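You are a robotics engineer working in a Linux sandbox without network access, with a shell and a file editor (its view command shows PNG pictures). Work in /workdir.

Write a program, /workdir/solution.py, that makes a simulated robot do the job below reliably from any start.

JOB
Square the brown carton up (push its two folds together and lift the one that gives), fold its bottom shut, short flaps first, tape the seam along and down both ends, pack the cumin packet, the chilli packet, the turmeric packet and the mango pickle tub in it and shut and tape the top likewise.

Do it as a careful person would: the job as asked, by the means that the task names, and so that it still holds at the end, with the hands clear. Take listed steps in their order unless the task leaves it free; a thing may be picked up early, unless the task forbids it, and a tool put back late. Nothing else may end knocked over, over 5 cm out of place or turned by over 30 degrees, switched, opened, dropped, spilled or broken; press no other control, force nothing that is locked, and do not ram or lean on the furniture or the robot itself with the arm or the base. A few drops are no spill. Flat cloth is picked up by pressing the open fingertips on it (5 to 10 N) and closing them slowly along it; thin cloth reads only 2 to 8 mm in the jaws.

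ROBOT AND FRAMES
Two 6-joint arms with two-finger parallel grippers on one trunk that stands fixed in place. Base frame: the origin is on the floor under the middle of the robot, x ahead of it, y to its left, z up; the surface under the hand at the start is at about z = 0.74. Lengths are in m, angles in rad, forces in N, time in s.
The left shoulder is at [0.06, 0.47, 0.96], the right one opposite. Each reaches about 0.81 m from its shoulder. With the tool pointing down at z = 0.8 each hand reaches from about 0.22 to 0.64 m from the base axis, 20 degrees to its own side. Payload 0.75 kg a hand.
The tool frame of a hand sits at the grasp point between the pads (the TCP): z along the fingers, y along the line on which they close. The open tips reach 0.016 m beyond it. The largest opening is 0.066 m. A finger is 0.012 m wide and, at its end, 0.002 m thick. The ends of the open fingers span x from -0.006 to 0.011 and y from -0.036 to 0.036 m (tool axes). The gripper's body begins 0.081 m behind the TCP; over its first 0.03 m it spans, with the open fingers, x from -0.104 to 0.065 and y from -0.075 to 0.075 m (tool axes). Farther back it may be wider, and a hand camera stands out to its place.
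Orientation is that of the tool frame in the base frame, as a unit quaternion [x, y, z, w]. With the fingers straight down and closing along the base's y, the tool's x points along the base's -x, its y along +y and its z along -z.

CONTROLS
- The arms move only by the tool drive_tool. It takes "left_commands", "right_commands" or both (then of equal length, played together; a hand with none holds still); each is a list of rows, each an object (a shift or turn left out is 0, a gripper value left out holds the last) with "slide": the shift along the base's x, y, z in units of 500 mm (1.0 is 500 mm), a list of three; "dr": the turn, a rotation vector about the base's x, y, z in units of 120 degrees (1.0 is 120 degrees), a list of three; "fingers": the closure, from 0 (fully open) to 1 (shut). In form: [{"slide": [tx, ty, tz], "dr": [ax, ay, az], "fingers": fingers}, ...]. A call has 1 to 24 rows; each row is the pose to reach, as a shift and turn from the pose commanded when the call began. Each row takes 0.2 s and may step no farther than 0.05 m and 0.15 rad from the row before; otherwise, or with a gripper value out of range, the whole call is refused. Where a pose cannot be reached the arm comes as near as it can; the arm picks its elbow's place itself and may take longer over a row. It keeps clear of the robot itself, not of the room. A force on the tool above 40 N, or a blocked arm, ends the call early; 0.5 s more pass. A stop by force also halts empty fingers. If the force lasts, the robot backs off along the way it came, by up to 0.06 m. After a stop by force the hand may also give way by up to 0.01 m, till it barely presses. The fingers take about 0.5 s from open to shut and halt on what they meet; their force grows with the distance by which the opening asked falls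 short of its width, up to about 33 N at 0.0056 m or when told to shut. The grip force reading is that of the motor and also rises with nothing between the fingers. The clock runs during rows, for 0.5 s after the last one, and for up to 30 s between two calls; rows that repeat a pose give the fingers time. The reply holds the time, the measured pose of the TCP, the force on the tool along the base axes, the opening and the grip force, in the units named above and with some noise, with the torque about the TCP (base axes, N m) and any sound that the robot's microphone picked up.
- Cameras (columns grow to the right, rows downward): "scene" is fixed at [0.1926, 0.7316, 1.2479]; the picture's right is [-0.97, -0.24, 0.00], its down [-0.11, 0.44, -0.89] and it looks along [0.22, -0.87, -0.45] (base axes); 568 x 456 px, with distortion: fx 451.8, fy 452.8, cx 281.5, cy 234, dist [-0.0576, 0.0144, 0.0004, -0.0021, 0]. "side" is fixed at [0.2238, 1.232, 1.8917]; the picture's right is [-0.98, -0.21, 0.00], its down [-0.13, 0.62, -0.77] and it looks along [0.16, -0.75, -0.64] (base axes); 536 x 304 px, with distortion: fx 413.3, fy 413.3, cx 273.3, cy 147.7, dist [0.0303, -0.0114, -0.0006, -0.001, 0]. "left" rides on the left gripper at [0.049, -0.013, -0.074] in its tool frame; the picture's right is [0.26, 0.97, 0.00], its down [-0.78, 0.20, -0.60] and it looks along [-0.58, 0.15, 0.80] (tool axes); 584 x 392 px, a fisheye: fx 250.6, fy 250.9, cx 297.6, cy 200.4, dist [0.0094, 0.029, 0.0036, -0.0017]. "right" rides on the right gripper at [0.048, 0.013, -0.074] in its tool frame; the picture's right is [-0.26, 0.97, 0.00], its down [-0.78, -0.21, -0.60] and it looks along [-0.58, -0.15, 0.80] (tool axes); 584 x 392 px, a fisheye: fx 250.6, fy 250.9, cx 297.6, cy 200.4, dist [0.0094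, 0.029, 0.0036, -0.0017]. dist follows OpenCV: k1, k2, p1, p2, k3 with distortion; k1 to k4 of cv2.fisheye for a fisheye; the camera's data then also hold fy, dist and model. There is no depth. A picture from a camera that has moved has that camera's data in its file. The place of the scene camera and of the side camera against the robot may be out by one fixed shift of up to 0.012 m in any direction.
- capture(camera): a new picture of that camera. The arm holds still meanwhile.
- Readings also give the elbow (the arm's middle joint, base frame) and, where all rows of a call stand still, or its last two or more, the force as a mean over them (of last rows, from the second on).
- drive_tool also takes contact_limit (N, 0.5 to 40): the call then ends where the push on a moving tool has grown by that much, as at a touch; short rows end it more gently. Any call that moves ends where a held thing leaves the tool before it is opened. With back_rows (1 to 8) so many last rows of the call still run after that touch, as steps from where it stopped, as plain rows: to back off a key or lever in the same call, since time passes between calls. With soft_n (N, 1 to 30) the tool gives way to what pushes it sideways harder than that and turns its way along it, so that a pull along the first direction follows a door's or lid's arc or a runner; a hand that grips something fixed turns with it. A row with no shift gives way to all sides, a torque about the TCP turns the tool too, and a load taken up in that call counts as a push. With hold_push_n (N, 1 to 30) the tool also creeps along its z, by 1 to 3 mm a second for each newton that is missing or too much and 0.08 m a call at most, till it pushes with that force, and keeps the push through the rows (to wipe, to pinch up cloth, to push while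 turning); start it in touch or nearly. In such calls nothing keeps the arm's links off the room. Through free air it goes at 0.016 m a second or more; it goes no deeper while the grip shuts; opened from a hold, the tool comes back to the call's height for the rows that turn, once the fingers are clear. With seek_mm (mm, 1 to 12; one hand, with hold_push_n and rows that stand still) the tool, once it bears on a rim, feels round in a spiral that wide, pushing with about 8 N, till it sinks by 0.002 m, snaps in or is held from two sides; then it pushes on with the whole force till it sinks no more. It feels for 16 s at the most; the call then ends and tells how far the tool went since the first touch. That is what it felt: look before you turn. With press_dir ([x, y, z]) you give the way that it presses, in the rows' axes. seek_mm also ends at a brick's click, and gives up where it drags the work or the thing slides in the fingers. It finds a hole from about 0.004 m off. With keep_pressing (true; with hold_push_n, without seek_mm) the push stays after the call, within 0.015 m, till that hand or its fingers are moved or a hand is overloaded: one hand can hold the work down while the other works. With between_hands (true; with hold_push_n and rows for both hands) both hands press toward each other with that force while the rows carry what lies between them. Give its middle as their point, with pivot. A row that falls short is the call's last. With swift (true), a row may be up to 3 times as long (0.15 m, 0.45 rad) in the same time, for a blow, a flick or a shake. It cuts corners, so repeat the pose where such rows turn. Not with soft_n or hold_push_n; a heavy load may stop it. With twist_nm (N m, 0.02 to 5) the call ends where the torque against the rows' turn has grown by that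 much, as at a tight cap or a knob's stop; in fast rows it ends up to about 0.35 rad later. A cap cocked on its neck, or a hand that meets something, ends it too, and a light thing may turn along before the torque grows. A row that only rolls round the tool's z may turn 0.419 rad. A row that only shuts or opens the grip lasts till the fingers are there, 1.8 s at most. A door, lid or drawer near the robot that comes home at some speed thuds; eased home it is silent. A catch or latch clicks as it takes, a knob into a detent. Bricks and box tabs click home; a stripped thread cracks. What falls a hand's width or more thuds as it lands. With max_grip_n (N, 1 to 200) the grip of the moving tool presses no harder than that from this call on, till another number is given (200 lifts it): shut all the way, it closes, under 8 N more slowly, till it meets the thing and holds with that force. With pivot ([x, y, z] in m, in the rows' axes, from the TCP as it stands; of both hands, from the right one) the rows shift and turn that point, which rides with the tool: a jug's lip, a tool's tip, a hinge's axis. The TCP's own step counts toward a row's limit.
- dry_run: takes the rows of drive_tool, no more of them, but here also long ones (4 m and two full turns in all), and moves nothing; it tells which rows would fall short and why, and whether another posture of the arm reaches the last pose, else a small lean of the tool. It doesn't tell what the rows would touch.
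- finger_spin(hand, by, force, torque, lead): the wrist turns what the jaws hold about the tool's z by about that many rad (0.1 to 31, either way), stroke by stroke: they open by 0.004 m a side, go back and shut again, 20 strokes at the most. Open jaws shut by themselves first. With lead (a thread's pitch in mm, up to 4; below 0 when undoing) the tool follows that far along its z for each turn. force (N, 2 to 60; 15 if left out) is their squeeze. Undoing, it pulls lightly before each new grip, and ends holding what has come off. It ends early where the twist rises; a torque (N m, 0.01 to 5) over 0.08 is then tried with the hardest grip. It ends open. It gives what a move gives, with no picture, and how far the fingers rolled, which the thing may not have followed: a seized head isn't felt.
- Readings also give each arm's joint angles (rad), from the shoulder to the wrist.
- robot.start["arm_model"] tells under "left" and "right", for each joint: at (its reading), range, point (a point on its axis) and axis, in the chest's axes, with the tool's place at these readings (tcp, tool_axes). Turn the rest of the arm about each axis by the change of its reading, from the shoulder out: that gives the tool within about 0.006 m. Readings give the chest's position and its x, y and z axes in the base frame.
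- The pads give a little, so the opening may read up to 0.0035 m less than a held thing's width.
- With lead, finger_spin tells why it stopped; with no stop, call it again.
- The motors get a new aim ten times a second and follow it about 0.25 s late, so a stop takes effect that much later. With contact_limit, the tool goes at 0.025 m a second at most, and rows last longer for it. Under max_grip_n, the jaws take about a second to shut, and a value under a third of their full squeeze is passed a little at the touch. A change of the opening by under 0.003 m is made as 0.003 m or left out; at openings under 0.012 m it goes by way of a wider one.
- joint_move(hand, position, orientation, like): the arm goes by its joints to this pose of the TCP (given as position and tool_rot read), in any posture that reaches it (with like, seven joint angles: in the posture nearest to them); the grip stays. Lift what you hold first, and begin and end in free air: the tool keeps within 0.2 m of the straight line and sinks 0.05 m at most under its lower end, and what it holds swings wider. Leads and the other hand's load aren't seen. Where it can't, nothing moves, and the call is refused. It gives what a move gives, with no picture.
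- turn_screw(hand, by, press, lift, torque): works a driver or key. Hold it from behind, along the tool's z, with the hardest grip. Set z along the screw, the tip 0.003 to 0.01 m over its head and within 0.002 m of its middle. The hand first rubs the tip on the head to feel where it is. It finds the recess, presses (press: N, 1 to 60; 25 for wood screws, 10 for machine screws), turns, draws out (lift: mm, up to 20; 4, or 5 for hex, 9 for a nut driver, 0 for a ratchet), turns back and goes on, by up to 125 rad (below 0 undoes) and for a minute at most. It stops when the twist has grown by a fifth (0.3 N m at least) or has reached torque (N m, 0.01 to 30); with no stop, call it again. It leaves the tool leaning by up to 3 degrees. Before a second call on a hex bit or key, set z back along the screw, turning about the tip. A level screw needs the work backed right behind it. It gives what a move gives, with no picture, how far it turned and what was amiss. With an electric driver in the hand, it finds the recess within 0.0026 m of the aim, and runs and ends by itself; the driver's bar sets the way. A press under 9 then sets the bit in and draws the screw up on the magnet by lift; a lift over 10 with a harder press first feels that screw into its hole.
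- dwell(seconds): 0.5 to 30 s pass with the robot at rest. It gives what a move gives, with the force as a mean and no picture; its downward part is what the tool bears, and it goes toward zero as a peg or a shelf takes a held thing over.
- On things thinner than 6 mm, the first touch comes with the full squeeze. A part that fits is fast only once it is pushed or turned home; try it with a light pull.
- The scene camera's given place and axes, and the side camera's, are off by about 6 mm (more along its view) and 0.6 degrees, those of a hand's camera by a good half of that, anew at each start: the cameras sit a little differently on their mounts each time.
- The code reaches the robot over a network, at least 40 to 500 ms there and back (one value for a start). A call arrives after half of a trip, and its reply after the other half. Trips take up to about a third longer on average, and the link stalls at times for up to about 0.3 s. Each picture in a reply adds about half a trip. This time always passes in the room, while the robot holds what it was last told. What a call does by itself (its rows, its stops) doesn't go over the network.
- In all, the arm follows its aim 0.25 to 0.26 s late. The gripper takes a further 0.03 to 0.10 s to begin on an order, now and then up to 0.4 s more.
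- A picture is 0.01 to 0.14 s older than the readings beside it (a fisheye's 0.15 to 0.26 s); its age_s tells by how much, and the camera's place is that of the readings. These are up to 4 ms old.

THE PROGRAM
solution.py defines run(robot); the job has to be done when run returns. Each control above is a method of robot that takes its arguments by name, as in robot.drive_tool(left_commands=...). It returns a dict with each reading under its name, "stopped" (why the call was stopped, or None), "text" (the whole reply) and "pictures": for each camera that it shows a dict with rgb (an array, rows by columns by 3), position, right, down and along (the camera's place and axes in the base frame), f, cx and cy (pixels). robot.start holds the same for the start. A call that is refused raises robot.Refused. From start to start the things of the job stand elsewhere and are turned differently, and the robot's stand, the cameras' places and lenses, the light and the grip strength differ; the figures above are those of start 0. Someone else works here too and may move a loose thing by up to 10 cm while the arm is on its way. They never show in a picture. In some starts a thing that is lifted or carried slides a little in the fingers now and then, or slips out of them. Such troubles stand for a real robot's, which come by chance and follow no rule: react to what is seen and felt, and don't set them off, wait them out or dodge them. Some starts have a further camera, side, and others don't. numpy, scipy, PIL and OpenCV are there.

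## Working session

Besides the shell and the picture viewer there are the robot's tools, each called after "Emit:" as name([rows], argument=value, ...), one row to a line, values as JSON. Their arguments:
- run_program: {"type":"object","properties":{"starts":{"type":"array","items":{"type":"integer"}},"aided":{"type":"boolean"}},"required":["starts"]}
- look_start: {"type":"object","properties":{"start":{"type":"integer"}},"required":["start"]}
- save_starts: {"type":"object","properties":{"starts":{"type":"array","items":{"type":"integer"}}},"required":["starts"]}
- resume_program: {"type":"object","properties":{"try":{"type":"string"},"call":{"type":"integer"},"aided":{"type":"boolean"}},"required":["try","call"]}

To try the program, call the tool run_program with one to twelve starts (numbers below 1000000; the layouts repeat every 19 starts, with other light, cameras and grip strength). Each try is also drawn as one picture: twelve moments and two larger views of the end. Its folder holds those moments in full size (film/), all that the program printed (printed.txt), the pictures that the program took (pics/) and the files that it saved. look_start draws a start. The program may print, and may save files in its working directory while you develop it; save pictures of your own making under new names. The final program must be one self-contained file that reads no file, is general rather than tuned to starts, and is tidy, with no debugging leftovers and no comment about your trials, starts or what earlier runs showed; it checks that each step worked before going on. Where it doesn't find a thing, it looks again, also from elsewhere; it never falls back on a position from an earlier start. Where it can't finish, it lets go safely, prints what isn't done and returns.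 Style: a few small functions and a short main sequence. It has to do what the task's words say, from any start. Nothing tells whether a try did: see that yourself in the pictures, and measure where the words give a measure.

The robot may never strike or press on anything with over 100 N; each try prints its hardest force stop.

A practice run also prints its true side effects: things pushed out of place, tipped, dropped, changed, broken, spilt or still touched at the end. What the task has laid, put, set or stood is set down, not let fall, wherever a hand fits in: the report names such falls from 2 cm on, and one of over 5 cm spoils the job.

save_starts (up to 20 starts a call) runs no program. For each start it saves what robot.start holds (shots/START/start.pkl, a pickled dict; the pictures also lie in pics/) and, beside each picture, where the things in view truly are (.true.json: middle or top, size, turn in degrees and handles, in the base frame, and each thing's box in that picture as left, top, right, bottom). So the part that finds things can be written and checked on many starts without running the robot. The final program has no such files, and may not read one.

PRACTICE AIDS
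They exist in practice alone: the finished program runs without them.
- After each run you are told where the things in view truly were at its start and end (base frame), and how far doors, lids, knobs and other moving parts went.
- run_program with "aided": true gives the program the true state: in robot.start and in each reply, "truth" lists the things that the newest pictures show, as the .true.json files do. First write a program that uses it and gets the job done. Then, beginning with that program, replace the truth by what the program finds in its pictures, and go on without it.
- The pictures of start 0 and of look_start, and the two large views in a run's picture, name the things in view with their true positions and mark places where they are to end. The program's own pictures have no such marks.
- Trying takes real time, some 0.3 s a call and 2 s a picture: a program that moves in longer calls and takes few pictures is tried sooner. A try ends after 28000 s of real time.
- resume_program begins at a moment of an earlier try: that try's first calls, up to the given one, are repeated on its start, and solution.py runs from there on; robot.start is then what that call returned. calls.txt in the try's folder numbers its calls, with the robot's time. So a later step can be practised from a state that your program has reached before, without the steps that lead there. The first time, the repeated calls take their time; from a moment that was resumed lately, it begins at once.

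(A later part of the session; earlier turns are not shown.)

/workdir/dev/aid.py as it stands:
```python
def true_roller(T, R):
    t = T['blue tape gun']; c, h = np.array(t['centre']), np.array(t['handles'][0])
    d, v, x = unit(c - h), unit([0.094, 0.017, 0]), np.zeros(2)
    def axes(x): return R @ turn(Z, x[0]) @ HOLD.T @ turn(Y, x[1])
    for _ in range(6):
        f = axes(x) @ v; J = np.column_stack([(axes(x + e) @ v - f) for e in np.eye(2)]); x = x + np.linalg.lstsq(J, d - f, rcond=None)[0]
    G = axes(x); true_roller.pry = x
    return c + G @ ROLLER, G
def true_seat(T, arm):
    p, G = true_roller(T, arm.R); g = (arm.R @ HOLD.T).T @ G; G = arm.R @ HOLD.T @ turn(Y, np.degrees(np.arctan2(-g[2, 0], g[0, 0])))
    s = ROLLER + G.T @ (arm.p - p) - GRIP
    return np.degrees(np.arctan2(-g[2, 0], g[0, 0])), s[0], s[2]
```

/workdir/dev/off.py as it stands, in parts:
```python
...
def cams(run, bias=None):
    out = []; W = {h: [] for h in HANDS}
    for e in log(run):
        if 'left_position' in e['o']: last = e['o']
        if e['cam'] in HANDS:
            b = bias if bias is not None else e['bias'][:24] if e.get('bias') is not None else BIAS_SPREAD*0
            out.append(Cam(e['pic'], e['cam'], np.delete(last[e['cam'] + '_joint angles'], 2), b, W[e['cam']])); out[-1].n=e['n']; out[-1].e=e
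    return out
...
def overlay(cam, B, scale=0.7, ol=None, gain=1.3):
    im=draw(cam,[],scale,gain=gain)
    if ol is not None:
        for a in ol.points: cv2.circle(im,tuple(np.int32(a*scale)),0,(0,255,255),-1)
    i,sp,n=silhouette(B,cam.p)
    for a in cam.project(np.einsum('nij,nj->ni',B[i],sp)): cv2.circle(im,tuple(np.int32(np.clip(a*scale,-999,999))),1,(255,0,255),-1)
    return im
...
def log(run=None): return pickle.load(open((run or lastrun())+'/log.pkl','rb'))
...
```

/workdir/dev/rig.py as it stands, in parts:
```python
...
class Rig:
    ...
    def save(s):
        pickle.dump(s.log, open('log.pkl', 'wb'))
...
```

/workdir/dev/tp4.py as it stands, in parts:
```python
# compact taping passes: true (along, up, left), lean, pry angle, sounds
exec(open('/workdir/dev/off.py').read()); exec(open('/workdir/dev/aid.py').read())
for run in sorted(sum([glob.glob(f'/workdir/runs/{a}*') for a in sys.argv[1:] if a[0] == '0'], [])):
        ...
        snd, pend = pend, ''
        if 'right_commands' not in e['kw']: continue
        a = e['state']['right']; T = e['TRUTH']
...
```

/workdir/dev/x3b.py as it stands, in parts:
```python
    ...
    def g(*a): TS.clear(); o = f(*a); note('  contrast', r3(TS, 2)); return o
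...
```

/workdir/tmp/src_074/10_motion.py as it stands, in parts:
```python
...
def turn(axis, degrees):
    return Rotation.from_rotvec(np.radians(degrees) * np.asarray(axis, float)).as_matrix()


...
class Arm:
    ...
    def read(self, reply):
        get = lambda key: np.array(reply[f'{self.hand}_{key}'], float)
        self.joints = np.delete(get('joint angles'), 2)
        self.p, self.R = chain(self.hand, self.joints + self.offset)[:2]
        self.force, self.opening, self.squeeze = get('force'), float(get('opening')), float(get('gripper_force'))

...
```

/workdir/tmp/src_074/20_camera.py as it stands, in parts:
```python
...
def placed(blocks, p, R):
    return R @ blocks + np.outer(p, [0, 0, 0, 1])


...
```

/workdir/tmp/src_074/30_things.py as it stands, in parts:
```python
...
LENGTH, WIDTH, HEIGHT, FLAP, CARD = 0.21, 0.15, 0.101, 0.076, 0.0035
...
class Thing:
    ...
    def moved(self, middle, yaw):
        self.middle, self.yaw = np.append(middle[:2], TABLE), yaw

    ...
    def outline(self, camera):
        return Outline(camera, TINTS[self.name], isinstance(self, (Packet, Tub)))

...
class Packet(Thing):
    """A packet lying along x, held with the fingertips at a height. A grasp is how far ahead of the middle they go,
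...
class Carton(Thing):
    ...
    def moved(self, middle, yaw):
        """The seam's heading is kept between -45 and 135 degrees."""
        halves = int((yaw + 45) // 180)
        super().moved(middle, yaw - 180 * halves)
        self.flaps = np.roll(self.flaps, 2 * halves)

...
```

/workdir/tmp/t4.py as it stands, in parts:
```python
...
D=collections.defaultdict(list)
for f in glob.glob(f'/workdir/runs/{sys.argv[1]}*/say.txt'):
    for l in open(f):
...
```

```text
truly, at the start (base frame, m): brown carton middle [0.385, 0.02, 0.742], turned -90.0 degrees; cumin packet middle [0.585, 0.07, 0.758], turned -87.0 degrees; brown carton inside top [0.34, 0.02, 0.818], turned -90.0 degrees; chilli packet middle [0.585, -0.013, 0.758], turned -89.0 degrees; turmeric packet middle [0.585, -0.097, 0.758], turned -93.0 degrees; mango pickle tub middle [0.654, -0.184, 0.774], turned 30.0 degrees; mister bottle middle [0.34, -0.838, 0.81], turned -90.0 degrees; brown carton left bottom flap middle [0.3, 0.05, 0.748], turned to 0.0 degrees (shut 90.0, open 0.0); brown carton left wall middle [0.385, 0.05, 0.748], turned to 2.0 degrees (shut 90.0, open 0.0); brown carton front bottom flap middle [0.296, 0.02, 0.742], turned to 0.0 degrees (shut 90.0, open 0.0); brown carton left top flap middle [0.47, 0.05, 0.748], turned to 0.0 degrees (shut 90.0, open 0.0); mister pump middle [0.359, -0.985, 0.817], turned -90.0 degrees; brown carton front top flap middle [0.474, 0.02, 0.742], turned to 0.0 degrees (shut 90.0, open 0.0); mister board middle [0.325, -0.9, 0.786], turned -90.0 degrees; duster middle [0.483, -0.584, 0.76], its own corners [[0.441, -0.621, 0.744], [0.397, -0.564, 0.756], [0.572, -0.561, 0.744], [0.546, -0.62, 0.745]], 24% lying open; brown carton back bottom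 flap middle [0.296, -0.13, 0.751], turned to 0.0 degrees (shut 90.0, open 0.0)
truly, at the end (base frame, m): brown carton middle [0.363, -0.064, 0.792], turned 157.0 degrees; cumin packet middle [0.448, -0.049, 0.765], turned 149.0 degrees; brown carton inside top [0.393, 0.007, 0.748], turned 157.0 degrees; chilli packet middle [0.329, 0.003, 0.765], turned 165.0 degrees; turmeric packet middle [0.39, -0.023, 0.764], turned 149.0 degrees; mango pickle tub middle [0.409, 0.049, 0.777], turned 77.0 degrees; blue tape gun middle [0.421, -0.319, 0.769], turned -1.0 degrees; brown carton right top flap middle [0.328, 0.036, 0.839], turned to 90.0 degrees (shut 90.0, open 0.0); brown carton back top flap middle [0.404, 0.045, 0.843], turned to 90.3 degrees (shut 90.0, open 0.0); brown carton front top flap middle [0.378, -0.028, 0.843], turned to 90.3 degrees (shut 90.0, open 0.0); brown carton right wall middle [0.293, 0.05, 0.792], turned to 87.8 degrees (shut 90.0, open 0.0); brown carton back wall middle [0.419, 0.08, 0.792], turned to 92.2 degrees (shut 90.0, open 0.0); brown carton left top flap middle [0.454, -0.02, 0.839], turned to 90.0 degrees (shut 90.0, open 0.0); brown carton left wall middle [0.489, -0.034, 0.792], turned to 87.8 degrees (shut 90.0, open 0.0); brown carton back bottom flap middle [0.404, 0.045, 0.742], turned to 90.0 degrees (shut 90.0, open 0.0); brown carton front bottom flap middle [0.378, -0.028, 0.742], turned to 90.0 degrees (shut 90.0, open 0.0)
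truly, parts that move: brown carton left bottom flap turns from 90 (shut) to 0 (open) degrees: 0 at the start, 0 to 132.7 on the way, 89.7 at the end; brown carton left wall turns from 90 (shut) to 0 (open) degrees: 2 at the start, 2 to 135 on the way, 87.8 at the end; brown carton front bottom flap turns from 90 (shut) to 0 (open) degrees: 0 at the start, -0.9 to 90.3 on the way, 90 at the end; brown carton left top flap turns from 90 (shut) to 0 (open) degrees: 0 at the start, 0 to 130.6 on the way, 90 at the end; brown carton front top flap turns from 90 (shut) to 0 (open) degrees: 0 at the start, -1.9 to 90.3 on the way, 90.3 at the end; brown carton back bottom flap turns from 90 (shut) to 0 (open) degrees: 0 at the start, -0.9 to 90.3 on the way, 90 at the end; brown carton right bottom flap turns from 90 (shut) to 0 (open) degrees: -0 at the start, -0 to 131.5 on the way, 89.7 at the end; brown carton back wall turns from 90 (shut) to 0 (open) degrees: 178 at the start, 45 to 178 on the way, 92.2 at the end

start 256: the program ran to its end; ended at 999 s after 544 calls; force stops 0; side effects: none; picture: runs/074_start256/film.png
truly, at the start (base frame, m): brown carton middle [0.358, 0.088, 0.742], turned -85.0 degrees; cumin packet middle [0.652, 0.127, 0.758], turned -105.0 degrees; brown carton inside top [0.313, 0.084, 0.818], turned -85.0 degrees; chilli packet middle [0.534, 0.051, 0.758], turned -10.0 degrees; turmeric packet middle [0.632, -0.064, 0.758], turned -106.0 degrees; mango pickle tub middle [0.654, -0.153, 0.774], turned -9.0 degrees; brown carton left wall middle [0.355, 0.118, 0.748], turned to 2.0 degrees (shut 90.0, open 0.0); brown carton left bottom flap middle [0.27, 0.111, 0.748], turned to 0.0 degrees (shut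 90.0, open 0.0); brown carton back bottom flap middle [0.283, -0.069, 0.751], turned to 0.0 degrees (shut 90.0, open 0.0); brown carton back wall middle [0.372, -0.061, 0.751], turned to 178.0 degrees (shut 90.0, open 0.0); brown carton front bottom flap middle [0.269, 0.08, 0.742], turned to 0.0 degrees (shut 90.0, open 0.0); brown carton right bottom flap middle [0.29, -0.099, 0.744], turned to -0.0 degrees (shut 90.0, open 0.0); brown carton right wall middle [0.374, -0.091, 0.744], turned to 2.0 degrees (shut 90.0, open 0.0); brown carton left top flap middle [0.44, 0.126, 0.748], turned to 0.0 degrees (shut 90.0, open 0.0); brown carton front top flap middle [0.446, 0.097, 0.742], turned to 0.0 degrees (shut 90.0, open 0.0); brown carton back top flap middle [0.46, -0.053, 0.751], turned to 0.0 degrees (shut 90.0, open 0.0)
truly, at the end (base frame, m): brown carton middle [0.366, -0.058, 0.792], turned 159.0 degrees; cumin packet middle [0.431, -0.032, 0.765], turned 160.0 degrees; brown carton inside top [0.394, 0.013, 0.748], turned 159.0 degrees; chilli packet middle [0.308, 0.014, 0.765], turned -20.0 degrees; turmeric packet middle [0.372, -0.012, 0.763], turned 158.0 degrees; mango pickle tub middle [0.41, 0.056, 0.777], turned 29.0 degrees; blue tape gun middle [0.42, -0.261, 0.769], turned 1.0 degrees; brown carton right top flap middle [0.329, 0.039, 0.839], turned to 90.0 degrees (shut 90.0, open 0.0); brown carton back top flap middle [0.406, 0.05, 0.843], turned to 90.3 degrees (shut 90.0, open 0.0); brown carton back wall middle [0.42, 0.086, 0.792], turned to 91.0 degrees (shut 90.0, open 0.0); brown carton right wall middle [0.294, 0.053, 0.792], turned to 89.0 degrees (shut 90.0, open 0.0); brown carton front top flap middle [0.38, -0.023, 0.843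], turned to 90.3 degrees (shut 90.0, open 0.0); brown carton left top flap middle [0.457, -0.012, 0.839], turned to 90.0 degrees (shut 90.0, open 0.0); brown carton right bottom flap middle [0.33, 0.039, 0.745], turned to 89.7 degrees (shut 90.0, open 0.0); brown carton back bottom flap middle [0.406, 0.05, 0.742], turned to 90.0 degrees (shut 90.0, open 0.0); duster middle [0.483, -0.534, 0.76], its own corners [[0.441, -0.571, 0.744], [0.397, -0.514, 0.756], [0.572, -0.511, 0.744], [0.546, -0.57, 0.745]], 24% lying open
truly, parts that move: brown carton left wall turns from 90 (shut) to 0 (open) degrees: 2 at the start, 2 to 135 on the way, 89 at the end; brown carton left bottom flap turns from 90 (shut) to 0 (open) degrees: 0 at the start, 0 to 132.2 on the way, 89.7 at the end; brown carton back bottom flap turns from 90 (shut) to 0 (open) degrees: 0 at the start, -0.9 to 90.3 on the way, 90 at the end; brown carton back wall turns from 90 (shut) to 0 (open) degrees: 178 at the start, 45 to 178 on the way, 91 at the end; brown carton front bottom flap turns from 90 (shut) to 0 (open) degrees: 0 at the start, -1.8 to 90.3 on the way, 90 at the end; brown carton right bottom flap turns from 90 (shut) to 0 (open) degrees: -0 at the start, -0 to 132.5 on the way, 89.7 at the end; brown carton right wall turns from 90 (shut) to 0 (open) degrees: 2 at the start, 2 to 135 on the way, 89 at the end; brown carton left top flap turns from 90 (shut) to 0 (open) degrees: 0 at the start, 0 to 132.7 on the way, 90 at the end

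start 257: the program ran to its end; ended at 877 s after 486 calls; force stops 0; side effects: none; picture: runs/074_start257/film.png
truly, at the start (base frame, m): brown carton middle [0.331, 0.037, 0.742], turned -66.0 degrees; cumin packet middle [0.521, 0.132, 0.758], turned 41.0 degrees; brown carton inside top [0.29, 0.019, 0.818], turned -66.0 degrees; chilli packet middle [0.576, 0.023, 0.758], turned -92.0 degrees; turmeric packet middle [0.603, -0.073, 0.758], turned -81.0 degrees; mango pickle tub middle [0.62, -0.196, 0.774], turned -1.0 degrees; blue tape gun middle [0.414, -0.259, 0.769], turned -2.0 degrees; brown carton back wall middle [0.392, -0.1, 0.751], turned to 178.0 degrees (shut 90.0, open 0.0); brown carton back bottom flap middle [0.311, -0.136, 0.751], turned to 0.0 degrees (shut 90.0, open 0.0); brown carton right bottom flap middle [0.327, -0.162, 0.744], turned to -0.0 degrees (shut 90.0, open 0.0); brown carton back top flap middle [0.473, -0.064, 0.751], turned to 0.0 degrees (shut 90.0, open 0.0); brown carton left wall middle [0.319, 0.064, 0.748], turned to 2.0 degrees (shut 90.0, open 0.0); brown carton left top flap middle [0.397, 0.099, 0.748], turned to 0.0 degrees (shut 90.0, open 0.0); brown carton left bottom flap middle [0.241, 0.03, 0.748], turned to 0.0 degrees (shut 90.0, open 0.0); brown carton front top flap middle [0.412, 0.073, 0.742], turned to 0.0 degrees (shut 90.0, open 0.0); brown carton front bottom flap middle [0.25, 0.001, 0.742], turned to 0.0 degrees (shut 90.0, open 0.0)
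truly, at the end (base frame, m): brown carton middle [0.355, -0.058, 0.792], turned 158.0 degrees; cumin packet middle [0.434, -0.036, 0.765], turned -18.0 degrees; brown carton inside top [0.384, 0.013, 0.748], turned 158.0 degrees; chilli packet middle [0.301, 0.014, 0.765], turned 162.0 degrees; turmeric packet middle [0.368, -0.015, 0.761], turned 158.0 degrees; mango pickle tub middle [0.402, 0.058, 0.777], turned 45.0 degrees; blue tape gun middle [0.416, -0.257, 0.769], turned -4.0 degrees; brown carton right top flap middle [0.32, 0.041, 0.839], turned to 90.0 degrees (shut 90.0, open 0.0); brown carton back top flap middle [0.397, 0.05, 0.843], turned to 90.3 degrees (shut 90.0, open 0.0); brown carton front top flap middle [0.369, -0.022, 0.843], turned to 90.3 degrees (shut 90.0, open 0.0); brown carton right wall middle [0.284, 0.055, 0.792], turned to 88.9 degrees (shut 90.0, open 0.0); brown carton back wall middle [0.411, 0.085, 0.792], turned to 91.1 degrees (shut 90.0, open 0.0); brown carton left top flap middle [0.446, -0.013, 0.839], turned to 90.0 degrees (shut 90.0, open 0.0); brown carton back bottom flap middle [0.397, 0.05, 0.742], turned to 90.0 degrees (shut 90.0, open 0.0); brown carton left wall middle [0.482, -0.027, 0.792], turned to 88.9 degrees (shut 90.0, open 0.0); brown carton front bottom flap middle [0.369, -0.022, 0.742], turned to 90.0 degrees (shut 90.0, open 0.0)
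truly, parts that move: brown carton back wall turns from 90 (shut) to 0 (open) degrees: 178 at the start, 45 to 178 on the way, 91.1 at the end; brown carton back bottom flap turns from 90 (shut) to 0 (open) degrees: 0 at the start, -0.9 to 90.3 on the way, 90 at the end; brown carton right bottom flap turns from 90 (shut) to 0 (open) degrees: -0 at the start, -0 to 130.9 on the way, 89.7 at the end; brown carton back top flap turns from 90 (shut) to 0 (open) degrees: 0 at the start, -1.3 to 90.3 on the way, 90.3 at the end; brown carton left wall turns from 90 (shut) to 0 (open) degrees: 2 at the start, 2 to 135 on the way, 88.9 at the end; brown carton left top flap turns from 90 (shut) to 0 (open) degrees: 0 at the start, -0.3 to 131.7 on the way, 90 at the end; brown carton left bottom flap turns from 90 (shut) to 0 (open) degrees: 0 at the start, 0 to 130.6 on the way, 89.7 at the end; brown carton front top flap turns from 90 (shut) to 0 (open) degrees: 0 at the start, -1.6 to 90.3 on the way, 90.3 at the end

start 258: the program ran to its end; ended at 847 s after 476 calls; force stops 0; side effects: none; picture: runs/074_start258/film.png
truly, at the start (base frame, m): brown carton middle [0.385, 0.07, 0.742], turned -90.0 degrees; cumin packet middle [0.626, 0.131, 0.758], turned -165.0 degrees; brown carton inside top [0.34, 0.07, 0.818], turned -90.0 degrees; chilli packet middle [0.585, 0.037, 0.758], turned -89.0 degrees; turmeric packet middle [0.564, -0.051, 0.758], turned 167.0 degrees; mango pickle tub middle [0.626, -0.159, 0.774], turned 100.0 degrees; brown carton left bottom flap middle [0.3, 0.1, 0.748], turned to 0.0 degrees (shut 90.0, open 0.0); brown carton left wall middle [0.385, 0.1, 0.748], turned to 2.0 degrees (shut 90.0, open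 0.0); brown carton front bottom flap middle [0.296, 0.07, 0.742], turned to 0.0 degrees (shut 90.0, open 0.0); brown carton left top flap middle [0.47, 0.1, 0.748], turned to 0.0 degrees (shut 90.0, open 0.0); brown carton front top flap middle [0.474, 0.07, 0.742], turned to 0.0 degrees (shut 90.0, open 0.0); brown carton back bottom flap middle [0.296, -0.08, 0.751], turned to 0.0 degrees (shut 90.0, open 0.0); brown carton right bottom flap middle [0.3, -0.11, 0.744], turned to -0.0 degrees (shut 90.0, open 0.0); brown carton back wall middle [0.385, -0.08, 0.751], turned to 178.0 degrees (shut 90.0, open 0.0); brown carton right wall middle [0.385, -0.11, 0.744], turned to 2.0 degrees (shut 90.0, open 0.0); brown carton back top flap middle [0.474, -0.08, 0.751], turned to 0.0 degrees (shut 90.0, open 0.0)
truly, at the end (base frame, m): brown carton middle [0.358, -0.06, 0.792], turned 157.0 degrees; cumin packet middle [0.453, -0.045, 0.765], turned 158.0 degrees; brown carton inside top [0.388, 0.011, 0.748], turned 157.0 degrees; chilli packet middle [0.332, 0.0, 0.765], turned 159.0 degrees; turmeric packet middle [0.393, -0.025, 0.764], turned -23.0 degrees; mango pickle tub middle [0.407, 0.055, 0.777], turned 137.0 degrees; blue tape gun middle [0.419, -0.266, 0.769], turned 1.0 degrees; brown carton right top flap middle [0.325, 0.038, 0.839], turned to 90.0 degrees (shut 90.0, open 0.0); brown carton back top flap middle [0.403, 0.047, 0.843], turned to 90.3 degrees (shut 90.0, open 0.0); brown carton right wall middle [0.29, 0.052, 0.792], turned to 89.6 degrees (shut 90.0, open 0.0); brown carton front top flap middle [0.373, -0.025, 0.843], turned to 90.3 degrees (shut 90.0, open 0.0); brown carton back wall middle [0.417, 0.082, 0.792], turned to 90.4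 degrees (shut 90.0, open 0.0); brown carton left top flap middle [0.451, -0.016, 0.839], turned to 90.0 degrees (shut 90.0, open 0.0); brown carton right bottom flap middle [0.325, 0.038, 0.745], turned to 89.7 degrees (shut 90.0, open 0.0); brown carton back bottom flap middle [0.403, 0.047, 0.742], turned to 90.0 degrees (shut 90.0, open 0.0); duster middle [0.483, -0.534, 0.76], its own corners [[0.441, -0.571, 0.744], [0.397, -0.514, 0.756], [0.572, -0.511, 0.744], [0.546, -0.57, 0.745]], 24% lying open
truly, parts that move: brown carton left bottom flap turns from 90 (shut) to 0 (open) degrees: 0 at the start, 0 to 131 on the way, 89.7 at the end; brown carton left wall turns from 90 (shut) to 0 (open) degrees: 2 at the start, 2 to 135 on the way, 89.6 at the end; brown carton front bottom flap turns from 90 (shut) to 0 (open) degrees: 0 at the start, -0.5 to 90.3 on the way, 90 at the end; brown carton left top flap turns from 90 (shut) to 0 (open) degrees: 0 at the start, -0.5 to 132.4 on the way, 90 at the end; brown carton front top flap turns from 90 (shut) to 0 (open) degrees: 0 at the start, -2.1 to 90.3 on the way, 90.3 at the end; brown carton back bottom flap turns from 90 (shut) to 0 (open) degrees: 0 at the start, -1.2 to 90.3 on the way, 90 at the end; brown carton right bottom flap turns from 90 (shut) to 0 (open) degrees: -0 at the start, -0 to 131.4 on the way, 89.7 at the end; brown carton back wall turns from 90 (shut) to 0 (open) degrees: 178 at the start, 45 to 178 on the way, 90.4 at the end
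pack the cumin packet: the cumin packet was missed
```

```bash
cd /workdir; echo 247; tail -32 runs/074_start247/note.txt | cut -c1-150 | head -24; echo 250; tail -22 runs/074_start250/note.txt | cut -c1-150
```

```text
247
#261 mango ok [0.89, 0.77] [591,-133,-2] vs expected [0,1,-2] err [0,4,5]   
#265 chilli ok [0.93, 1.0] [574,47,10] vs expected [-2,-2,-1] err [-2,-2,-1]   
#274 carton ok [0.74, 0.92] [301,1,92] vs expected [-2,0,0] err [-1,3,1] [0,0,0,0]  
#277 chilli ok [0.83, 0.99] [530,110,11] vs expected [0,1,0] err [2,1,0]   
#277 turmeric ok [0.91, 0.91] [564,-59,-2] vs expected [0,-2,-1] err [1,-2,-3]   
#277 mango ok [0.9, 0.69] [592,-136,3] vs expected [1,-3,5] err [1,1,10]   
#281 chilli ok [0.9, 1.0] [526,107,11] vs expected [-4,-3,0] err [-2,-2,0]   
#303 carton ok [0.73, 0.91] [304,-1,91] vs expected [4,-2,-1] err [-2,3,1] [0,0,0,0]  
#306 along_inside -0.0662600896860986
#309 along_inside 0.04889428076256513
#312 along_inside -0.06554120267260576
#315 turmeric ok [0.84, 0.88] [564,-59,-2] vs expected [0,0,0] err [1,-2,-3]   
#315 mango ok [0.91, 0.8] [590,-133,0] vs expected [-2,3,-3] err [-1,4,7]   
#319 turmeric NOT FOUND [0.62, 0.34] [564,-59,-2] vs expected [0,0,0] err [1,-2,-3]   
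#325 carton ok [0.71, 0.92] [307,1,91] vs expected [2,2,0] err [1,5,1] [0,0,0,0]  
#331 along_inside nan
#334 turmeric ok [0.86, 0.89] [565,-58,-2] vs expected [1,1,0] err [2,-1,-3]   
#334 mango ok [0.9, 0.78] [592,-131,1] vs expected [2,2,1] err [1,6,8]   
#338 turmeric NOT FOUND [0.66, 0.38] [565,-58,-2] vs expected [0,0,0] err [2,-1,-3]   
#344 carton ok [0.71, 0.92] [306,2,91] vs expected [0,2,0] err [0,6,1] [0,0,0,0]  
#350 along_inside nan
#353 turmeric ok [0.8, 0.89] [564,-58,-1] vs expected [-1,0,1] err [1,-1,-2]   
#353 mango ok [0.93, 0.76] [591,-131,0] vs expected [-1,0,-1] err [0,6,7]   
#357 turmeric NOT FOUND [0.66, 0.11] [564,-58,-1] vs expected [0,0,0] err [1,-1,-2]   
250
#333 turmeric ok [0.93, 0.79] [543,-101,6] vs expected [1,2,1] err [0,-2,0]   
#349 carton ok [0.74, 0.95] [332,-4,92] vs expected [5,4,1] err [1,-1,0] [0,0,0,0]  
#352 along_inside 0.0045666666666667535
#363 carton ok [0.74, 0.95] [310,7,92] vs expected [5,7,2] err [1,0,1] [0,0,0,0]  
#366 mango ok [0.87, 0.72] [633,-196,-2] vs expected [-6,-67,-1] err [-2,0,-54]   
#370 mango ok [0.96, 0.71] [636,-198,1] vs expected [3,-1,3] err [1,-2,-51]   
#387 carton ok [0.73, 0.95] [310,6,92] vs expected [0,0,0] err [0,0,1] [0,0,0,0]  
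#390 along_inside -0.005317365269460998
#390 ===== 5 fold the top shut 673s
#398 carton ok [0.72, 0.98] [311,7,92] vs expected [1,1,0] err [2,1,1] [0,76,0,76]  lt=79 rt=77
#415 carton ok [0.94, 0.95] [307,4,93] vs expected [-4,-3,1] err [1,0,1] [42,88,0,88]  ft=43 rt=84
#426 carton ok [0.95, 0.96] [386,5,-23] vs expected [1,5,2] err [-1,0,2] [42,88,0,88]  ft=42 rt=84
#436 carton ok [0.94, 0.98] [390,10,-25] vs expected [4,5,-1] err [1,0,1] [52,88,52,88]  bt=52 ft=53
#436 ===== 6 tape the top 781s
#439 tape ok [0.81, 0.9] [420,-290,3] vs expected [4,5,0] err [-2,0,0]   
#443 tape ok [0.89, 0.69] [421,-292,3] vs expected [1,-2,-1] err [-1,-2,0]   
#454 SIGHT 0.96 seen [1,4,-3] true [2,5,2] roller err [2,0,7]
#470 carton ok [0.86, 0.86] [316,44,131] vs expected [-74,34,-24] err [-1,0,1] [90,90,90,90]  bt=53 ft=52
#473 tape NOT FOUND [0.38, 0.17] [416,-264,3] vs expected [0,0,0] err [35,-27,70]   
#476 tape NOT FOUND [0.32, 0.19] [416,-264,3] vs expected [0,0,0] err [35,-27,70]   
#479 tape NOT FOUND [0.39, 0.05] [416,-264,3] vs expected [0,0,0] err [35,-27,70]   
#479 EXC Failed('the tape gun was not found') ['steps', 'tape_top', 'tape', 'ensure', '<lambda>', 'tape_seam', 'locate']
```

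```bash
cd /workdir; python3 dev/tp4.py 074 2>&1 | cut -c1-220 | head -50
```

```text
247 G23 #156B (-13,-1)l-6p12rr [11]rr [1]rrrr (-23,1)l65p3r (-55,-1)l65p12rr S
248 G21 #154B (-11,6)l-7p14rr r Srrrr (-27,7)l66p4 (-55,5)l68p12rr S
248 G22 #202B (-10,17)l-7p13r S (7,36)l-20p2rr [3]rr rrrrr (-27,5)l66p3 (-54,-4)l67p12rr S
248 G21 #513T (-12,5)l-8p14rr [6]r [-0]rr rrrr (-26,5)l65p5 (-58,-9)l65p14Sr SrS
248 G22 #577T (-18,-3)l-6p16rr [13]rr [-4]rrrrr (-30,-1)l65p5 (-59,-19)l65p14Sr S
248 G21 #625T (-16,0)l-6p15rr Srrrr (-30,-2)l64p6 (-58,-21)l65p13Sr S
249 G33 #156B (-17,-3)l-3p5rr [-1]rr [-2]rrrrr (-27,3)l65p0r (-63,4)l65p2rr S
249 G33 #431T (-13,-1)l-4p4rr [2]r [-3]rr [-2]rrrr (-25,3)l64p1r (-59,2)l65p3rr SrSrS
250 G33 #167B (-22,-7)l-3p6rrr [-3]rr rrrrr (-23,-0)l65p1r (-59,4)l64p2rr S
250 G0 #457T (-98,-48)l2p11
251 G30 #154B (-18,-4)l-3p7rrr [-1]rr [-3]rrrr (-29,1)l64p1r (-65,3)l63p4rr S
251 G30 #428T (-18,-4)l-4p6rr [1]rr [-2]rrrrr (-29,3)l64p2r (-66,4)l63p4rrSr S
251 G30 #475T (-20,-8)l-3p6rrr [-6]rr [-2]rrrrr (-27,3)l65p1r (-60,7)l64p3rr SrS
252 G33 #167B (-21,4)l-4p5rr [2]rr [-3]rrrrr (-33,0)l63p3r (-67,4)l63p5r S
252 G33 #468T (-24,-4)l-3p7rSrr [5]rr [-29]r [-201]S
252 G33 #508T (-21,-8)l-4p5rr [-6]rr [1]rrrrr (-32,5)l63p3r (-62,7)l63p4r SrS
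253 G33 #154B (-16,-0)l-5p4rr [4]rr [4]rrrr (-27,4)l63p2r (-60,9)l63p3rr S
253 G33 #451T (-19,-2)l-4p5rr [-2]rr rrrr (-24,4)l63p2r (-55,6)l63p4rr SrS
254 G31 #153B (-16,-4)l-3p6rr [-1]r [-1]rr [2]rrrrr (-28,5)l64p1r (-63,6)l64p2rr S
254 G32 #470T (-24,-4)l-3p6rr [2]rr [-0]rrrr (-28,6)l65p0r (-60,7)l65p1rr SrS
255 G33 #157B (-21,-4)l-4p5rr [-4]rr [-3]rrrrrr (-25,-2)l64p1r (-60,2)l64p2rr S
255 G34 #431T (-18,-3)l-4p5rr [2]r [-4]rr [-7]rrrrr (-25,1)l64p1r (-57,-2)l65p2rr SrSrS
256 G20 #155B (-6,1)l-8p15rr [8]r [-2]rrrrr (-29,-0)l64p6 (-56,-4)l66p13rr S
256 G20 #462T (-5,4)l-9p15rr [-5]rr [-4]rrrrr (-39,-2)l60p10Sr (-57,-11)l65p13r SrS
256 G21 #509T (-8,-3)l-8p15rr [-8]rr [-2]rrrrr (-30,6)l63p7 (-54,5)l66p13rr SrS
257 G33 #160B (-18,1)l-4p5rr [1]rr [1]rrrrr (-29,6)l63p2r (-66,8)l63p5r S
257 G33 #451T (-18,0)l-3p6rr [3]r [4]rr [3]rrrrr (-28,11)l63p3r (-58,11)l63p4rr SrS
258 G33 #155B (-19,7)l-4p5rr [10]rr rrrr (-26,5)l65p1r (-60,10)l64p4rr S
258 G33 #441T (-18,-0)l-3p6rr [7]r [3]rr [6]rrrr (-27,10)l65p1r (-56,12)l65p3rr SrSrS
```

```bash
cd /workdir; awk '/^#4(4[4-9]|5[0-9]|6[0-9]) /' runs/074_start250/say.txt | cut -c1-150; cat dev/off.py | head -30; ls runs/074_start247/pics | sed -n '1,200p' | awk 'NR>88 && NR<100'
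```

```text
#444 797s take_gun R[377,-311,802] e[-1,1,-1] 0d F[1,2,4] o66 C[358,-60,792] 154 90 bt=52 ft=53  
#445 799s take_gun R[377,-311,762] e[4,0,1] 0d F[-4,-3,6] o66 C[358,-60,792] 154 90 bt=52 ft=53  
#446 800s take_gun R[377,-311,762] e[5,2,2] 1d F[3,2,2] o22 C[358,-60,792] 154 90 bt=52 ft=53  
#447 804s take_gun R[395,-303,912] e[-1,-2,1] 0d F[-10,-4,-5] o22 C[358,-60,792] 154 90 bt=52 ft=53  
#448 808s take_gun R[441,-352,1046] e[-2,-1,-2] 0d F[1,0,-10] o22 C[358,-60,792] 154 90 bt=52 ft=53  
#449 810s hold_seam L[313,45,954] e[1,-2,-2] 0d F[-3,10,-2] o66 C[358,-60,792] 154 90 bt=52 ft=53  
#450 811s hold_seam L[313,45,924] e[1,0,0] 0d F[1,-1,4] o66 C[358,-60,792] 154 90 bt=52 ft=53  
#451 814s hold_seam L[313,45,864] e[-2,1,-3] 0d F[4,-8,20] o65 C[357,-60,792] 154 90   
#452 816s tape_far_end R[493,-180,1084] e[0,3,2] 1d F[5,1,-8] o22 C[357,-60,792] 154 90   
#453 817s tape_far_end R[544,-72,1068] e[-2,1,5] 0d F[-15,-10,-10] o22 C[357,-60,792] 154 90   
#455 819s tape_far_end R[566,-78,965] e[11,-7,16] 2d F[16,6,3] o22 C[357,-60,792] 154 90   
#456 820s tape_far_end R[561,-76,969] e[10,-8,14] 2d F[12,1,5] o22 C[357,-60,792] 154 90   
#457 824s tape_far_end R[548,-68,1013] e[-24,21,-19] 4d F[0,-7,-10] o24 C[356,-60,792] 154 90   
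#458 825s tape_far_end R[545,-69,1065] e[-18,19,-36] 5d F[15,10,-4] o22 C[356,-60,792] 154 90   
#459 827s tape_far_end R[495,-178,1080] e[-16,15,-33] 4d F[14,7,-3] o22 C[356,-60,792] 154 90   
#460 828s tape_far_end R[545,-69,1065] e[-21,17,-28] 5d F[-15,-11,-9] o22 C[356,-60,792] 154 90   
#461 830s draw_back R[513,-80,1093] e[-10,3,-34] 4d F[5,-1,-10] o22 C[356,-60,792] 154 90   
#462 831s tape_seam L[320,66,911] e[-2,4,0] 0d F[4,-10,-3] o66 C[346,-48,792] 151 90 bt=53 ft=53  
#463 834s tape_seam R[391,-211,1100] e[-18,13,-31] 4d F[0,2,1] o22 C[262,-11,792] 131 90 bt=53 ft=52  
#464 837s put_gun R[460,-298,948] e[-25,37,-14] 4d F[-12,8,15] o25 C[262,-11,792] 131 90 bt=53 ft=52  
#465 838s withdraw L[318,71,910] e[-1,4,0] 0d F[4,-11,-2] o66 R[435,-261,934] e[-15,14,-30] 4d F[13,4,-4] o66 C[261,-8,792] 130 90 bt=53 ft=52  
#466 840s draw_back L[301,81,1020] e[0,3,0] 0d F[0,0,-6] o66 C[260,-7,792] 130 90 bt=53 ft=52  
#467 842s draw_back R[436,-264,1020] e[-17,13,-35] 5d F[1,0,-6] o66 C[260,-7,792] 130 90 bt=53 ft=52  
#468 846s survey L[300,139,1088] e[-2,-2,10] 1d F[-2,-1,-6] o66 R[300,-119,1088] e[-2,4,12] 1d F[6,8,5] o66 C[260,-7,792] 130 90 bt=53 ft=52  
import sys, glob, json, pickle, os
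from PIL import Image
for _f in sorted(glob.glob('/workdir/src/[0-8]*.py')): exec(compile(open(_f).read(),_f,'exec'))
def Cam(pic, hand='left', joints=np.zeros(6), bias=BIAS_SPREAD*0, whites=None):
    pic=dict(pic); pic.setdefault('fy',pic['f'])
    c=Camera(pic,hand,joints,bias,[] if whites is None else whites); c.rgb=pic['rgb']; return c
class R0:
    def __init__(s): s.bias, s.certainty = np.zeros(24), np.diag(BIAS_SPREAD ** -2.0)
    def calibrate(s, b, c): s.bias, s.certainty = b, c
def cams(run, bias=None):
    out = []; W = {h: [] for h in HANDS}
    for e in log(run):
        if 'left_position' in e['o']: last = e['o']
        if e['cam'] in HANDS:
            b = bias if bias is not None else e['bias'][:24] if e.get('bias') is not None else BIAS_SPREAD*0
            out.append(Cam(e['pic'], e['cam'], np.delete(last[e['cam'] + '_joint angles'], 2), b, W[e['cam']])); out[-1].n=e['n']; out[-1].e=e
    return out
def startcams(s):
    S=pickle.load(open(f'/workdir/shots/{s}/start.pkl','rb')); return [Cam(S['pictures'][h],h,np.delete(S[h+'_joint angles'],2)) for h in HANDS]
def overlay(cam, B, scale=0.7, ol=None, gain=1.3):
    im=draw(cam,[],scale,gain=gain)
    if ol is not None:
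        for a in ol.points: cv2.circle(im,tuple(np.int32(a*scale)),0,(0,255,255),-1)
    i,sp,n=silhouette(B,cam.p)
    for a in cam.project(np.einsum('nij,nj->ni',B[i],sp)): cv2.circle(im,tuple(np.int32(np.clip(a*scale,-999,999))),1,(255,0,255),-1)
    return im
def all_things(): return [Packet(n+' packet') for n in ('cumin','chilli','turmeric')]+[Tub('mango pickle tub'),Gun()]
def true_pose(T,th):
    if isinstance(th,LyingCarton): o,y=flat_truth(T); return np.array([*o[:2],y])
    t=T.get('blue tape gun' if th.name=='tape gun' else th.name)
219_right.json
219_right.png
221_left.json
221_left.png
224_left.json
224_left.png
225_right.json
225_right.png
240_left.json
240_left.png
241_right.json
```

```bash
cd /workdir; grep -n "WHOLE\|taped\|contrast\|SIGHT\|left the" runs/074_start248/note.txt | cut -c1-130; awk '/^#(51[5-9]|52[0-9]) /' runs/074_start248/say.txt | cut -c1-130
```

```text
16:#151 SIGHT 0.78 seen [0,-3,-3] true [0,-5,4] roller err [-2,0,9]
19:#159 SIGHT 0.61 seen [5,-10,1] true [5,-10,2] roller err [0,0,0]
26:#199 SIGHT 0.9 seen [2,1,-4] true [3,0,2] roller err [-2,0,8]
29:#206 SIGHT 0.92 seen [6,-5,0] true [8,-5,-1] roller err [0,0,4]
32:#213 SIGHT 0.99 seen [6,-8,0] true [6,-7,-1] roller err [1,0,-1]
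37:#237 seam_is_taped True
38:#237   contrast [0.6, 0.61, 0.61, 0.58, 0.6, 0.64, 0.65]
39:#240 ends_are_taped True
40:#240   contrast [0.99, 0.99, 0.59, 0.56]
43:#257 seam_is_taped False
44:#257   contrast [-0.03, -0.0, -0.0, -0.03, 0.01, 0.06, -0.01]
91:#510 SIGHT 0.9 seen [3,-2,-1] true [4,-2,2] roller err [0,0,5]
95:#517 SIGHT 0.96 seen [2,-6,0] true [2,-6,0] roller err [0,0,-1]
102:#550 take_gun  stopped in row 9 (right hand): the held thing left the tool; the commanded pose is now the measured one
106:#574 SIGHT 0.94 seen [0,-5,0] true [-1,-6,4] roller err [0,0,3]
109:#582 SIGHT 0.99 seen [5,-11,1] true [4,-12,0] roller err [-1,0,-2]
116:#622 SIGHT 0.93 seen [0,-7,0] true [0,-7,3] roller err [0,0,4]
118:#629 SIGHT 0.92 seen [6,-13,1] true [7,-12,-1] roller err [0,0,0]
#515 916s tape_far_end R[540,-45,1041] e[-8,9,4] 1d F[21,12,-2] o22 C[363,-58,792] 157 90   
#516 919s tape_far_end R[461,-9,1045] e[4,-3,6] 1d F[10,7,6] o22 C[363,-58,792] 157 90   rip, rip 
#518 921s hold_edge L[321,49,885] e[2,1,-1] 0d F[-1,-1,-6] o66 C[363,-58,792] 157 90   
#519 924s hold_edge L[424,84,891] e[2,2,-1] 1d F[-8,5,2] o0 C[363,-58,792] 157 90   
#520 926s hold_edge L[424,84,861] e[-1,1,0] 2d F[0,2,21] o0 C[363,-58,792] 157 90   
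#522 936s tape_near_end R[163,122,991] e[-1,0,-3] 1d F[2,-15,-3] o22 C[363,-58,792] 156 90   rip, rip, rip rip 
#523 938s tape_near_end R[143,131,958] e[1,0,6] 2d F[3,-15,-2] o22 C[363,-58,792] 156 90   
#524 940s tape_near_end R[143,134,938] e[0,2,8] 1d F[-2,-11,-1] o23 C[363,-58,792] 156 90   
#525 942s tape_near_end R[143,140,906] e[3,2,9] 2d F[-5,-12,0] o25 C[363,-58,792] 157 90   snap, rip 
#526 946s tape_near_end R[174,121,975] e[-1,0,7] 1d F[1,-14,-5] o24 C[363,-58,792] 157 90   snap, rip, snap 
#527 948s tape_near_end R[188,116,1089] e[-1,1,2] 1d F[-1,3,-9] o24 C[363,-58,792] 157 90   
#528 950s tape_seam L[430,103,910] e[0,0,0] 1d F[1,-1,-5] o0 C[364,-56,792] 157 90   
#529 952s tape_seam R[409,-206,1110] e[0,-2,4] 1d F[0,1,0] o22 C[364,-56,792] 157 90   
```

```bash
cd /workdir; cat > dev/seat.py <<'E'
# true roller (along from centre, left, up), lean, pry, seat, for calls in a range
exec(open('/workdir/dev/off.py').read()); exec(open('/workdir/dev/aid.py').read())
def ri(x): return str(np.int32(np.round(x)).tolist()).replace(' ', '')
run = glob.glob(f'/workdir/runs/{sys.argv[1]}*')[0]; R = [tuple(map(int, a.split('-'))) for a in sys.argv[2:]]
for e in log(run):
    if not any(a <= e['n'] <= b for a, b in R) or 'state' not in e or 'right_commands' not in e['kw']: continue
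    a = e['state']['right']; T = e['TRUTH']
    if T.get('blue tape gun', {}).get('n', -1) < e['n']: print(e['n'], 'no truth'); continue
    box = object.__new__(Carton); box.__dict__.update(pickle.loads(e['memo'])['job']['box'][1])
    f, b = T['brown carton'], T['back wall']; cc = (np.array(f['centre']) + b['centre']) / 2
    p, G = true_roller(T, a['R']); x = true_roller.pry; A = turn(Z, f['yaw']); A = A if A[:, 0] @ box.axes[:, 0] > 0 else A @ turn(Z, 180)
    l = A.T @ (p - cc) - Z * (HEIGHT / 2 + 0.014); g = A.T @ G
    print(e['n'], 'roller', ri(l * 1000), 'lean', round(np.degrees(np.arctan2(g[0, 0], -g[2, 0]))), 'axis', ri(g[:, 2] * 57.3), 'pry,droop', ri(x), 'err', ri(box.axes.T @ (a['p'] - a['aim'][0]) * 1000), 'F', ri(box.axes.T @ a['force']), 'o', round(a['opening'] * 1000, 1), 'shift', ri(a['shift'] * 1000), e['o']['text'].partition('heard:')[2].split('\n')[0])
E
python3 dev/seat.py 074_start250 452-458; echo; python3 dev/seat.py 074_start248 521-526 586-591 633-638 218-222; echo;  python3 dev/seat.py 074_start256 471-475 517-522
```

```text
452 roller [142,-122,48] lean -1 axis [1,-57,-2] pry,droop [0,2] err [-1,2,2] F [4,3,-8] o 22.0 shift [1,1,5] 
453 roller [141,-8,35] lean 0 axis [2,-57,-1] pry,droop [-1,1] err [-2,0,5] F [-9,-16,-10] o 21.7 shift [3,0,0] 
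455 roller [122,-17,-104] lean -13 axis [-4,-57,2] pry,droop [7,-1] err [13,-2,16] F [12,12,3] o 22.0 shift [-8,7,-16] 
456 roller [122,-15,-104] lean -12 axis [-4,-57,1] pry,droop [7,0] err [12,-3,14] F [10,6,5] o 22.0 shift [-18,14,-30] 
457 roller [124,-48,-98] lean 2 axis [12,-55,9] pry,droop [-11,-6] err [-30,9,-19] F [3,-7,-10] o 23.6 shift [-18,14,-30] 
458 roller [125,-24,-68] lean 1 axis [7,-57,3] pry,droop [-4,1] err [-24,10,-36] F [9,16,-4] o 21.7 shift [-18,14,-30] 

218 roller [-123,3,-12] lean 56 axis [-2,-57,1] pry,droop [0,4] err [-2,0,-4] F [10,-13,-7] o 21.9 shift [-2,3,7]  rip
219 roller [-130,4,-22] lean 61 axis [-2,-57,0] pry,droop [0,4] err [-1,1,6] F [0,1,0] o 21.9 shift [-2,3,7] 
220 roller [-120,5,-27] lean 66 axis [-2,-57,0] pry,droop [3,4] err [1,0,6] F [-5,0,0] o 22.4 shift [-2,3,7] 
221 roller [-123,-4,-54] lean 67 axis [-8,-57,3] pry,droop [12,-2] err [1,2,6] F [-2,-6,-2] o 24.6 shift [-2,3,7]  rip, rip
222 roller [-179,3,-61] lean 32 axis [-9,-57,0] pry,droop [9,1] err [-2,1,6] F [8,-13,-8] o 23.2 shift [-2,3,7] 
522 roller [-118,0,-8] lean 56 axis [1,-57,0] pry,droop [0,1] err [-1,-1,-3] F [7,-13,-3] o 21.9 shift [0,1,7]  rip
523 roller [-126,4,-18] lean 62 axis [2,-57,-1] pry,droop [-1,2] err [1,1,6] F [8,-13,-2] o 21.9 shift [0,1,7] 
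524 roller [-122,5,-26] lean 65 axis [1,-57,-1] pry,droop [5,1] err [0,2,8] F [2,-11,-1] o 22.7 shift [0,1,7] 
525 roller [-123,-9,-58] lean 65 axis [-7,-57,1] pry,droop [14,-6] err [2,3,9] F [0,-12,0] o 25.4 shift [0,1,7]  snap, rip
526 roller [-174,-5,-60] lean 32 axis [-7,-57,0] pry,droop [10,-4] err [-1,0,7] F [6,-13,-5] o 24.0 shift [0,1,7]  snap, rip, snap
587 roller [-117,-4,-7] lean 57 axis [-1,-57,1] pry,droop [-1,3] err [-3,-1,-3] F [8,-13,-3] o 21.9 shift [-2,0,-2]  rip
588 roller [-126,1,-20] lean 61 axis [-1,-57,-1] pry,droop [0,4] err [0,0,6] F [8,-13,-2] o 21.9 shift [-2,0,-2] 
589 roller [-122,-1,-30] lean 65 axis [-3,-57,-1] pry,droop [5,2] err [-2,1,7] F [5,-13,-2] o 23.0 shift [-2,0,-2] 
590 roller [-123,-19,-59] lean 65 axis [-10,-56,2] pry,droop [14,-5] err [2,2,7] F [3,-15,-1] o 25.4 shift [-2,0,-2]  snap, rip
591 roller [-178,-6,-63] lean 31 axis [-9,-57,0] pry,droop [11,-2] err [-3,0,7] F [7,-15,-4] o 24.6 shift [-2,0,-2]  snap
634 roller [-118,-3,-7] lean 57 axis [-1,-57,0] pry,droop [-1,5] err [-3,-1,-3] F [9,-13,-5] o 21.9 shift [-1,-1,-2]  rip
635 roller [-127,0,-17] lean 62 axis [-2,-57,0] pry,droop [-1,5] err [0,-1,7] F [8,-12,-1] o 21.9 shift [-1,-1,-2] 
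636 roller [-123,-2,-30] lean 64 axis [-4,-57,-1] pry,droop [6,3] err [1,1,9] F [2,-9,-2] o 23.0 shift [-1,-1,-2] 
637 roller [-123,-21,-58] lean 65 axis [-10,-56,2] pry,droop [13,-4] err [3,1,7] F [0,-12,-1] o 24.8 shift [-1,-1,-2]  snap, rip
638 roller [-179,-11,-60] lean 31 axis [-11,-56,1] pry,droop [11,-2] err [-1,0,7] F [7,-15,-5] o 24.0 shift [-1,-1,-2]  snap

471 roller [-114,-4,-7] lean 56 axis [1,-57,1] pry,droop [0,0] err [-1,-1,-4] F [7,-12,-2] o 21.8 shift [2,1,6]  rip, rip
472 roller [-122,0,-18] lean 61 axis [0,-57,0] pry,droop [0,0] err [3,1,6] F [8,-12,0] o 21.8 shift [2,1,6] 
473 roller [-124,-2,-39] lean 60 axis [-4,-57,-3] pry,droop [10,-2] err [4,2,6] F [1,-8,-1] o 23.5 shift [2,1,6]  snap, rip
474 roller [-122,-11,-57] lean 65 axis [-5,-57,1] pry,droop [13,-6] err [-2,0,9] F [0,-12,0] o 24.4 shift [2,1,6]  rip
475 roller [-169,0,-60] lean 32 axis [-5,-57,-2] pry,droop [10,-2] err [2,0,6] F [5,-10,-2] o 23.3 shift [2,1,6]  snap, rip, snap
518 roller [-114,-2,-6] lean 56 axis [1,-57,1] pry,droop [-1,3] err [1,0,-3] F [8,-13,-3] o 21.8 shift [2,1,7]  rip
519 roller [-124,2,-15] lean 62 axis [1,-57,0] pry,droop [-1,4] err [1,0,7] F [8,-13,-1] o 21.8 shift [2,1,7] 
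520 roller [-121,6,-30] lean 63 axis [0,-57,-2] pry,droop [7,3] err [1,1,7] F [2,-12,-1] o 23.1 shift [2,1,7] 
521 roller [-121,5,-54] lean 66 axis [-1,-57,0] pry,droop [13,1] err [-2,1,8] F [0,-13,0] o 25.0 shift [2,1,7]  rip, rip
522 roller [-178,2,-61] lean 30 axis [-7,-57,-3] pry,droop [13,1] err [1,0,7] F [6,-12,-3] o 25.0 shift [2,1,7]  snap, rip, snap
```

```bash
cd /workdir; sed -n 30,60p dev/off.py | cut -c1-220; python3 - <<'E'
exec(open('/workdir/dev/off.py').read())
cs=[c for c in cams('/workdir/runs/074_start247') if c.n in (319,357)]
ims=[]
for c in cs:
    th=Packet('turmeric packet'); ol=th.outline(c); t=c.e['TRUTH']['turmeric packet']; th.moved(t['centre'],t['yaw']+90)
    ims.append(overlay(c,placed(th.parts,th.middle,th.axes),0.9,ol,1.0))
Image.fromarray(np.hstack(ims)).save('tmp/a.png')
E
```

```text
    t=T.get('blue tape gun' if th.name=='tape gun' else th.name)
    if t is None: return np.zeros(3)
    return np.array([*t['centre'][:2],t['yaw']+90*('packet' in th.name)])
def perr(th,tp):
    d=(th.yaw-tp[2]+90)%180-90 if 'gun' not in th.name else (th.yaw-tp[2]+180)%360-180
    return f"{(th.middle[0]-tp[0])*1000:.0f},{(th.middle[1]-tp[1])*1000:.0f},{d*('tub' not in th.name):.1f}"
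np.set_printoptions(linewidth=200,suppress=True,precision=4)
def r3(x, n=3): return np.round(np.asarray(x, float), n).tolist()
def loadpic(path):
    d = json.load(open(path.replace('.png', '.json'))); d['rgb'] = np.array(Image.open(path).convert('RGB')); return d
def draw(cam, segs, scale=1.5, col=(255, 0, 255), img=None, gain=1.0):
    if img is None:
        img = cv2.resize(np.clip(cam.rgb * gain, 0, 255).astype(np.uint8), None, fx=scale, fy=scale, interpolation=cv2.INTER_CUBIC)
    for a, b in segs:
        P = np.linspace(a, b, 16); uv = (cam.project(P) + 0.5) * scale - 0.5
        if np.abs(uv).max() < 1e4: cv2.polylines(img, [np.round(uv * 16).astype(np.int32)], False, col, 1, cv2.LINE_AA, 4)
    return img
def sheet(imgs, out, cols=3):
    H = max(i.shape[0] for i in imgs); W = max(i.shape[1] for i in imgs); rows = (len(imgs) + cols - 1) // cols
    m = np.zeros((H * rows, W * cols, 3), np.uint8)
    for k, i in enumerate(imgs): m[(k // cols) * H:(k // cols) * H + i.shape[0], (k % cols) * W:(k % cols) * W + i.shape[1]] = i
    Image.fromarray(m).save(out)
def loop(P): return [(P[i], P[(i + 1) % len(P)]) for i in range(len(P))]
def lastrun(): return sorted(glob.glob('/workdir/runs/*'))[-1]
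def rectify(cam, o, ex, ey, xr, yr, res=0.0004, gain=1.0, grid=0.02):
    xs = np.arange(xr[0], xr[1], res); ys = np.arange(yr[0], yr[1], res)
    X = np.asarray(o) + xs[None, :, None] * np.asarray(ex) + ys[:, None, None] * np.asarray(ey)
    uv = cam.project(X).astype(np.float32)
    im = cv2.remap(np.clip(cam.rgb * gain, 0, 255).astype(np.uint8), uv[..., 0], uv[..., 1], cv2.INTER_CUBIC)
    if grid:
        ov = im.copy()
```

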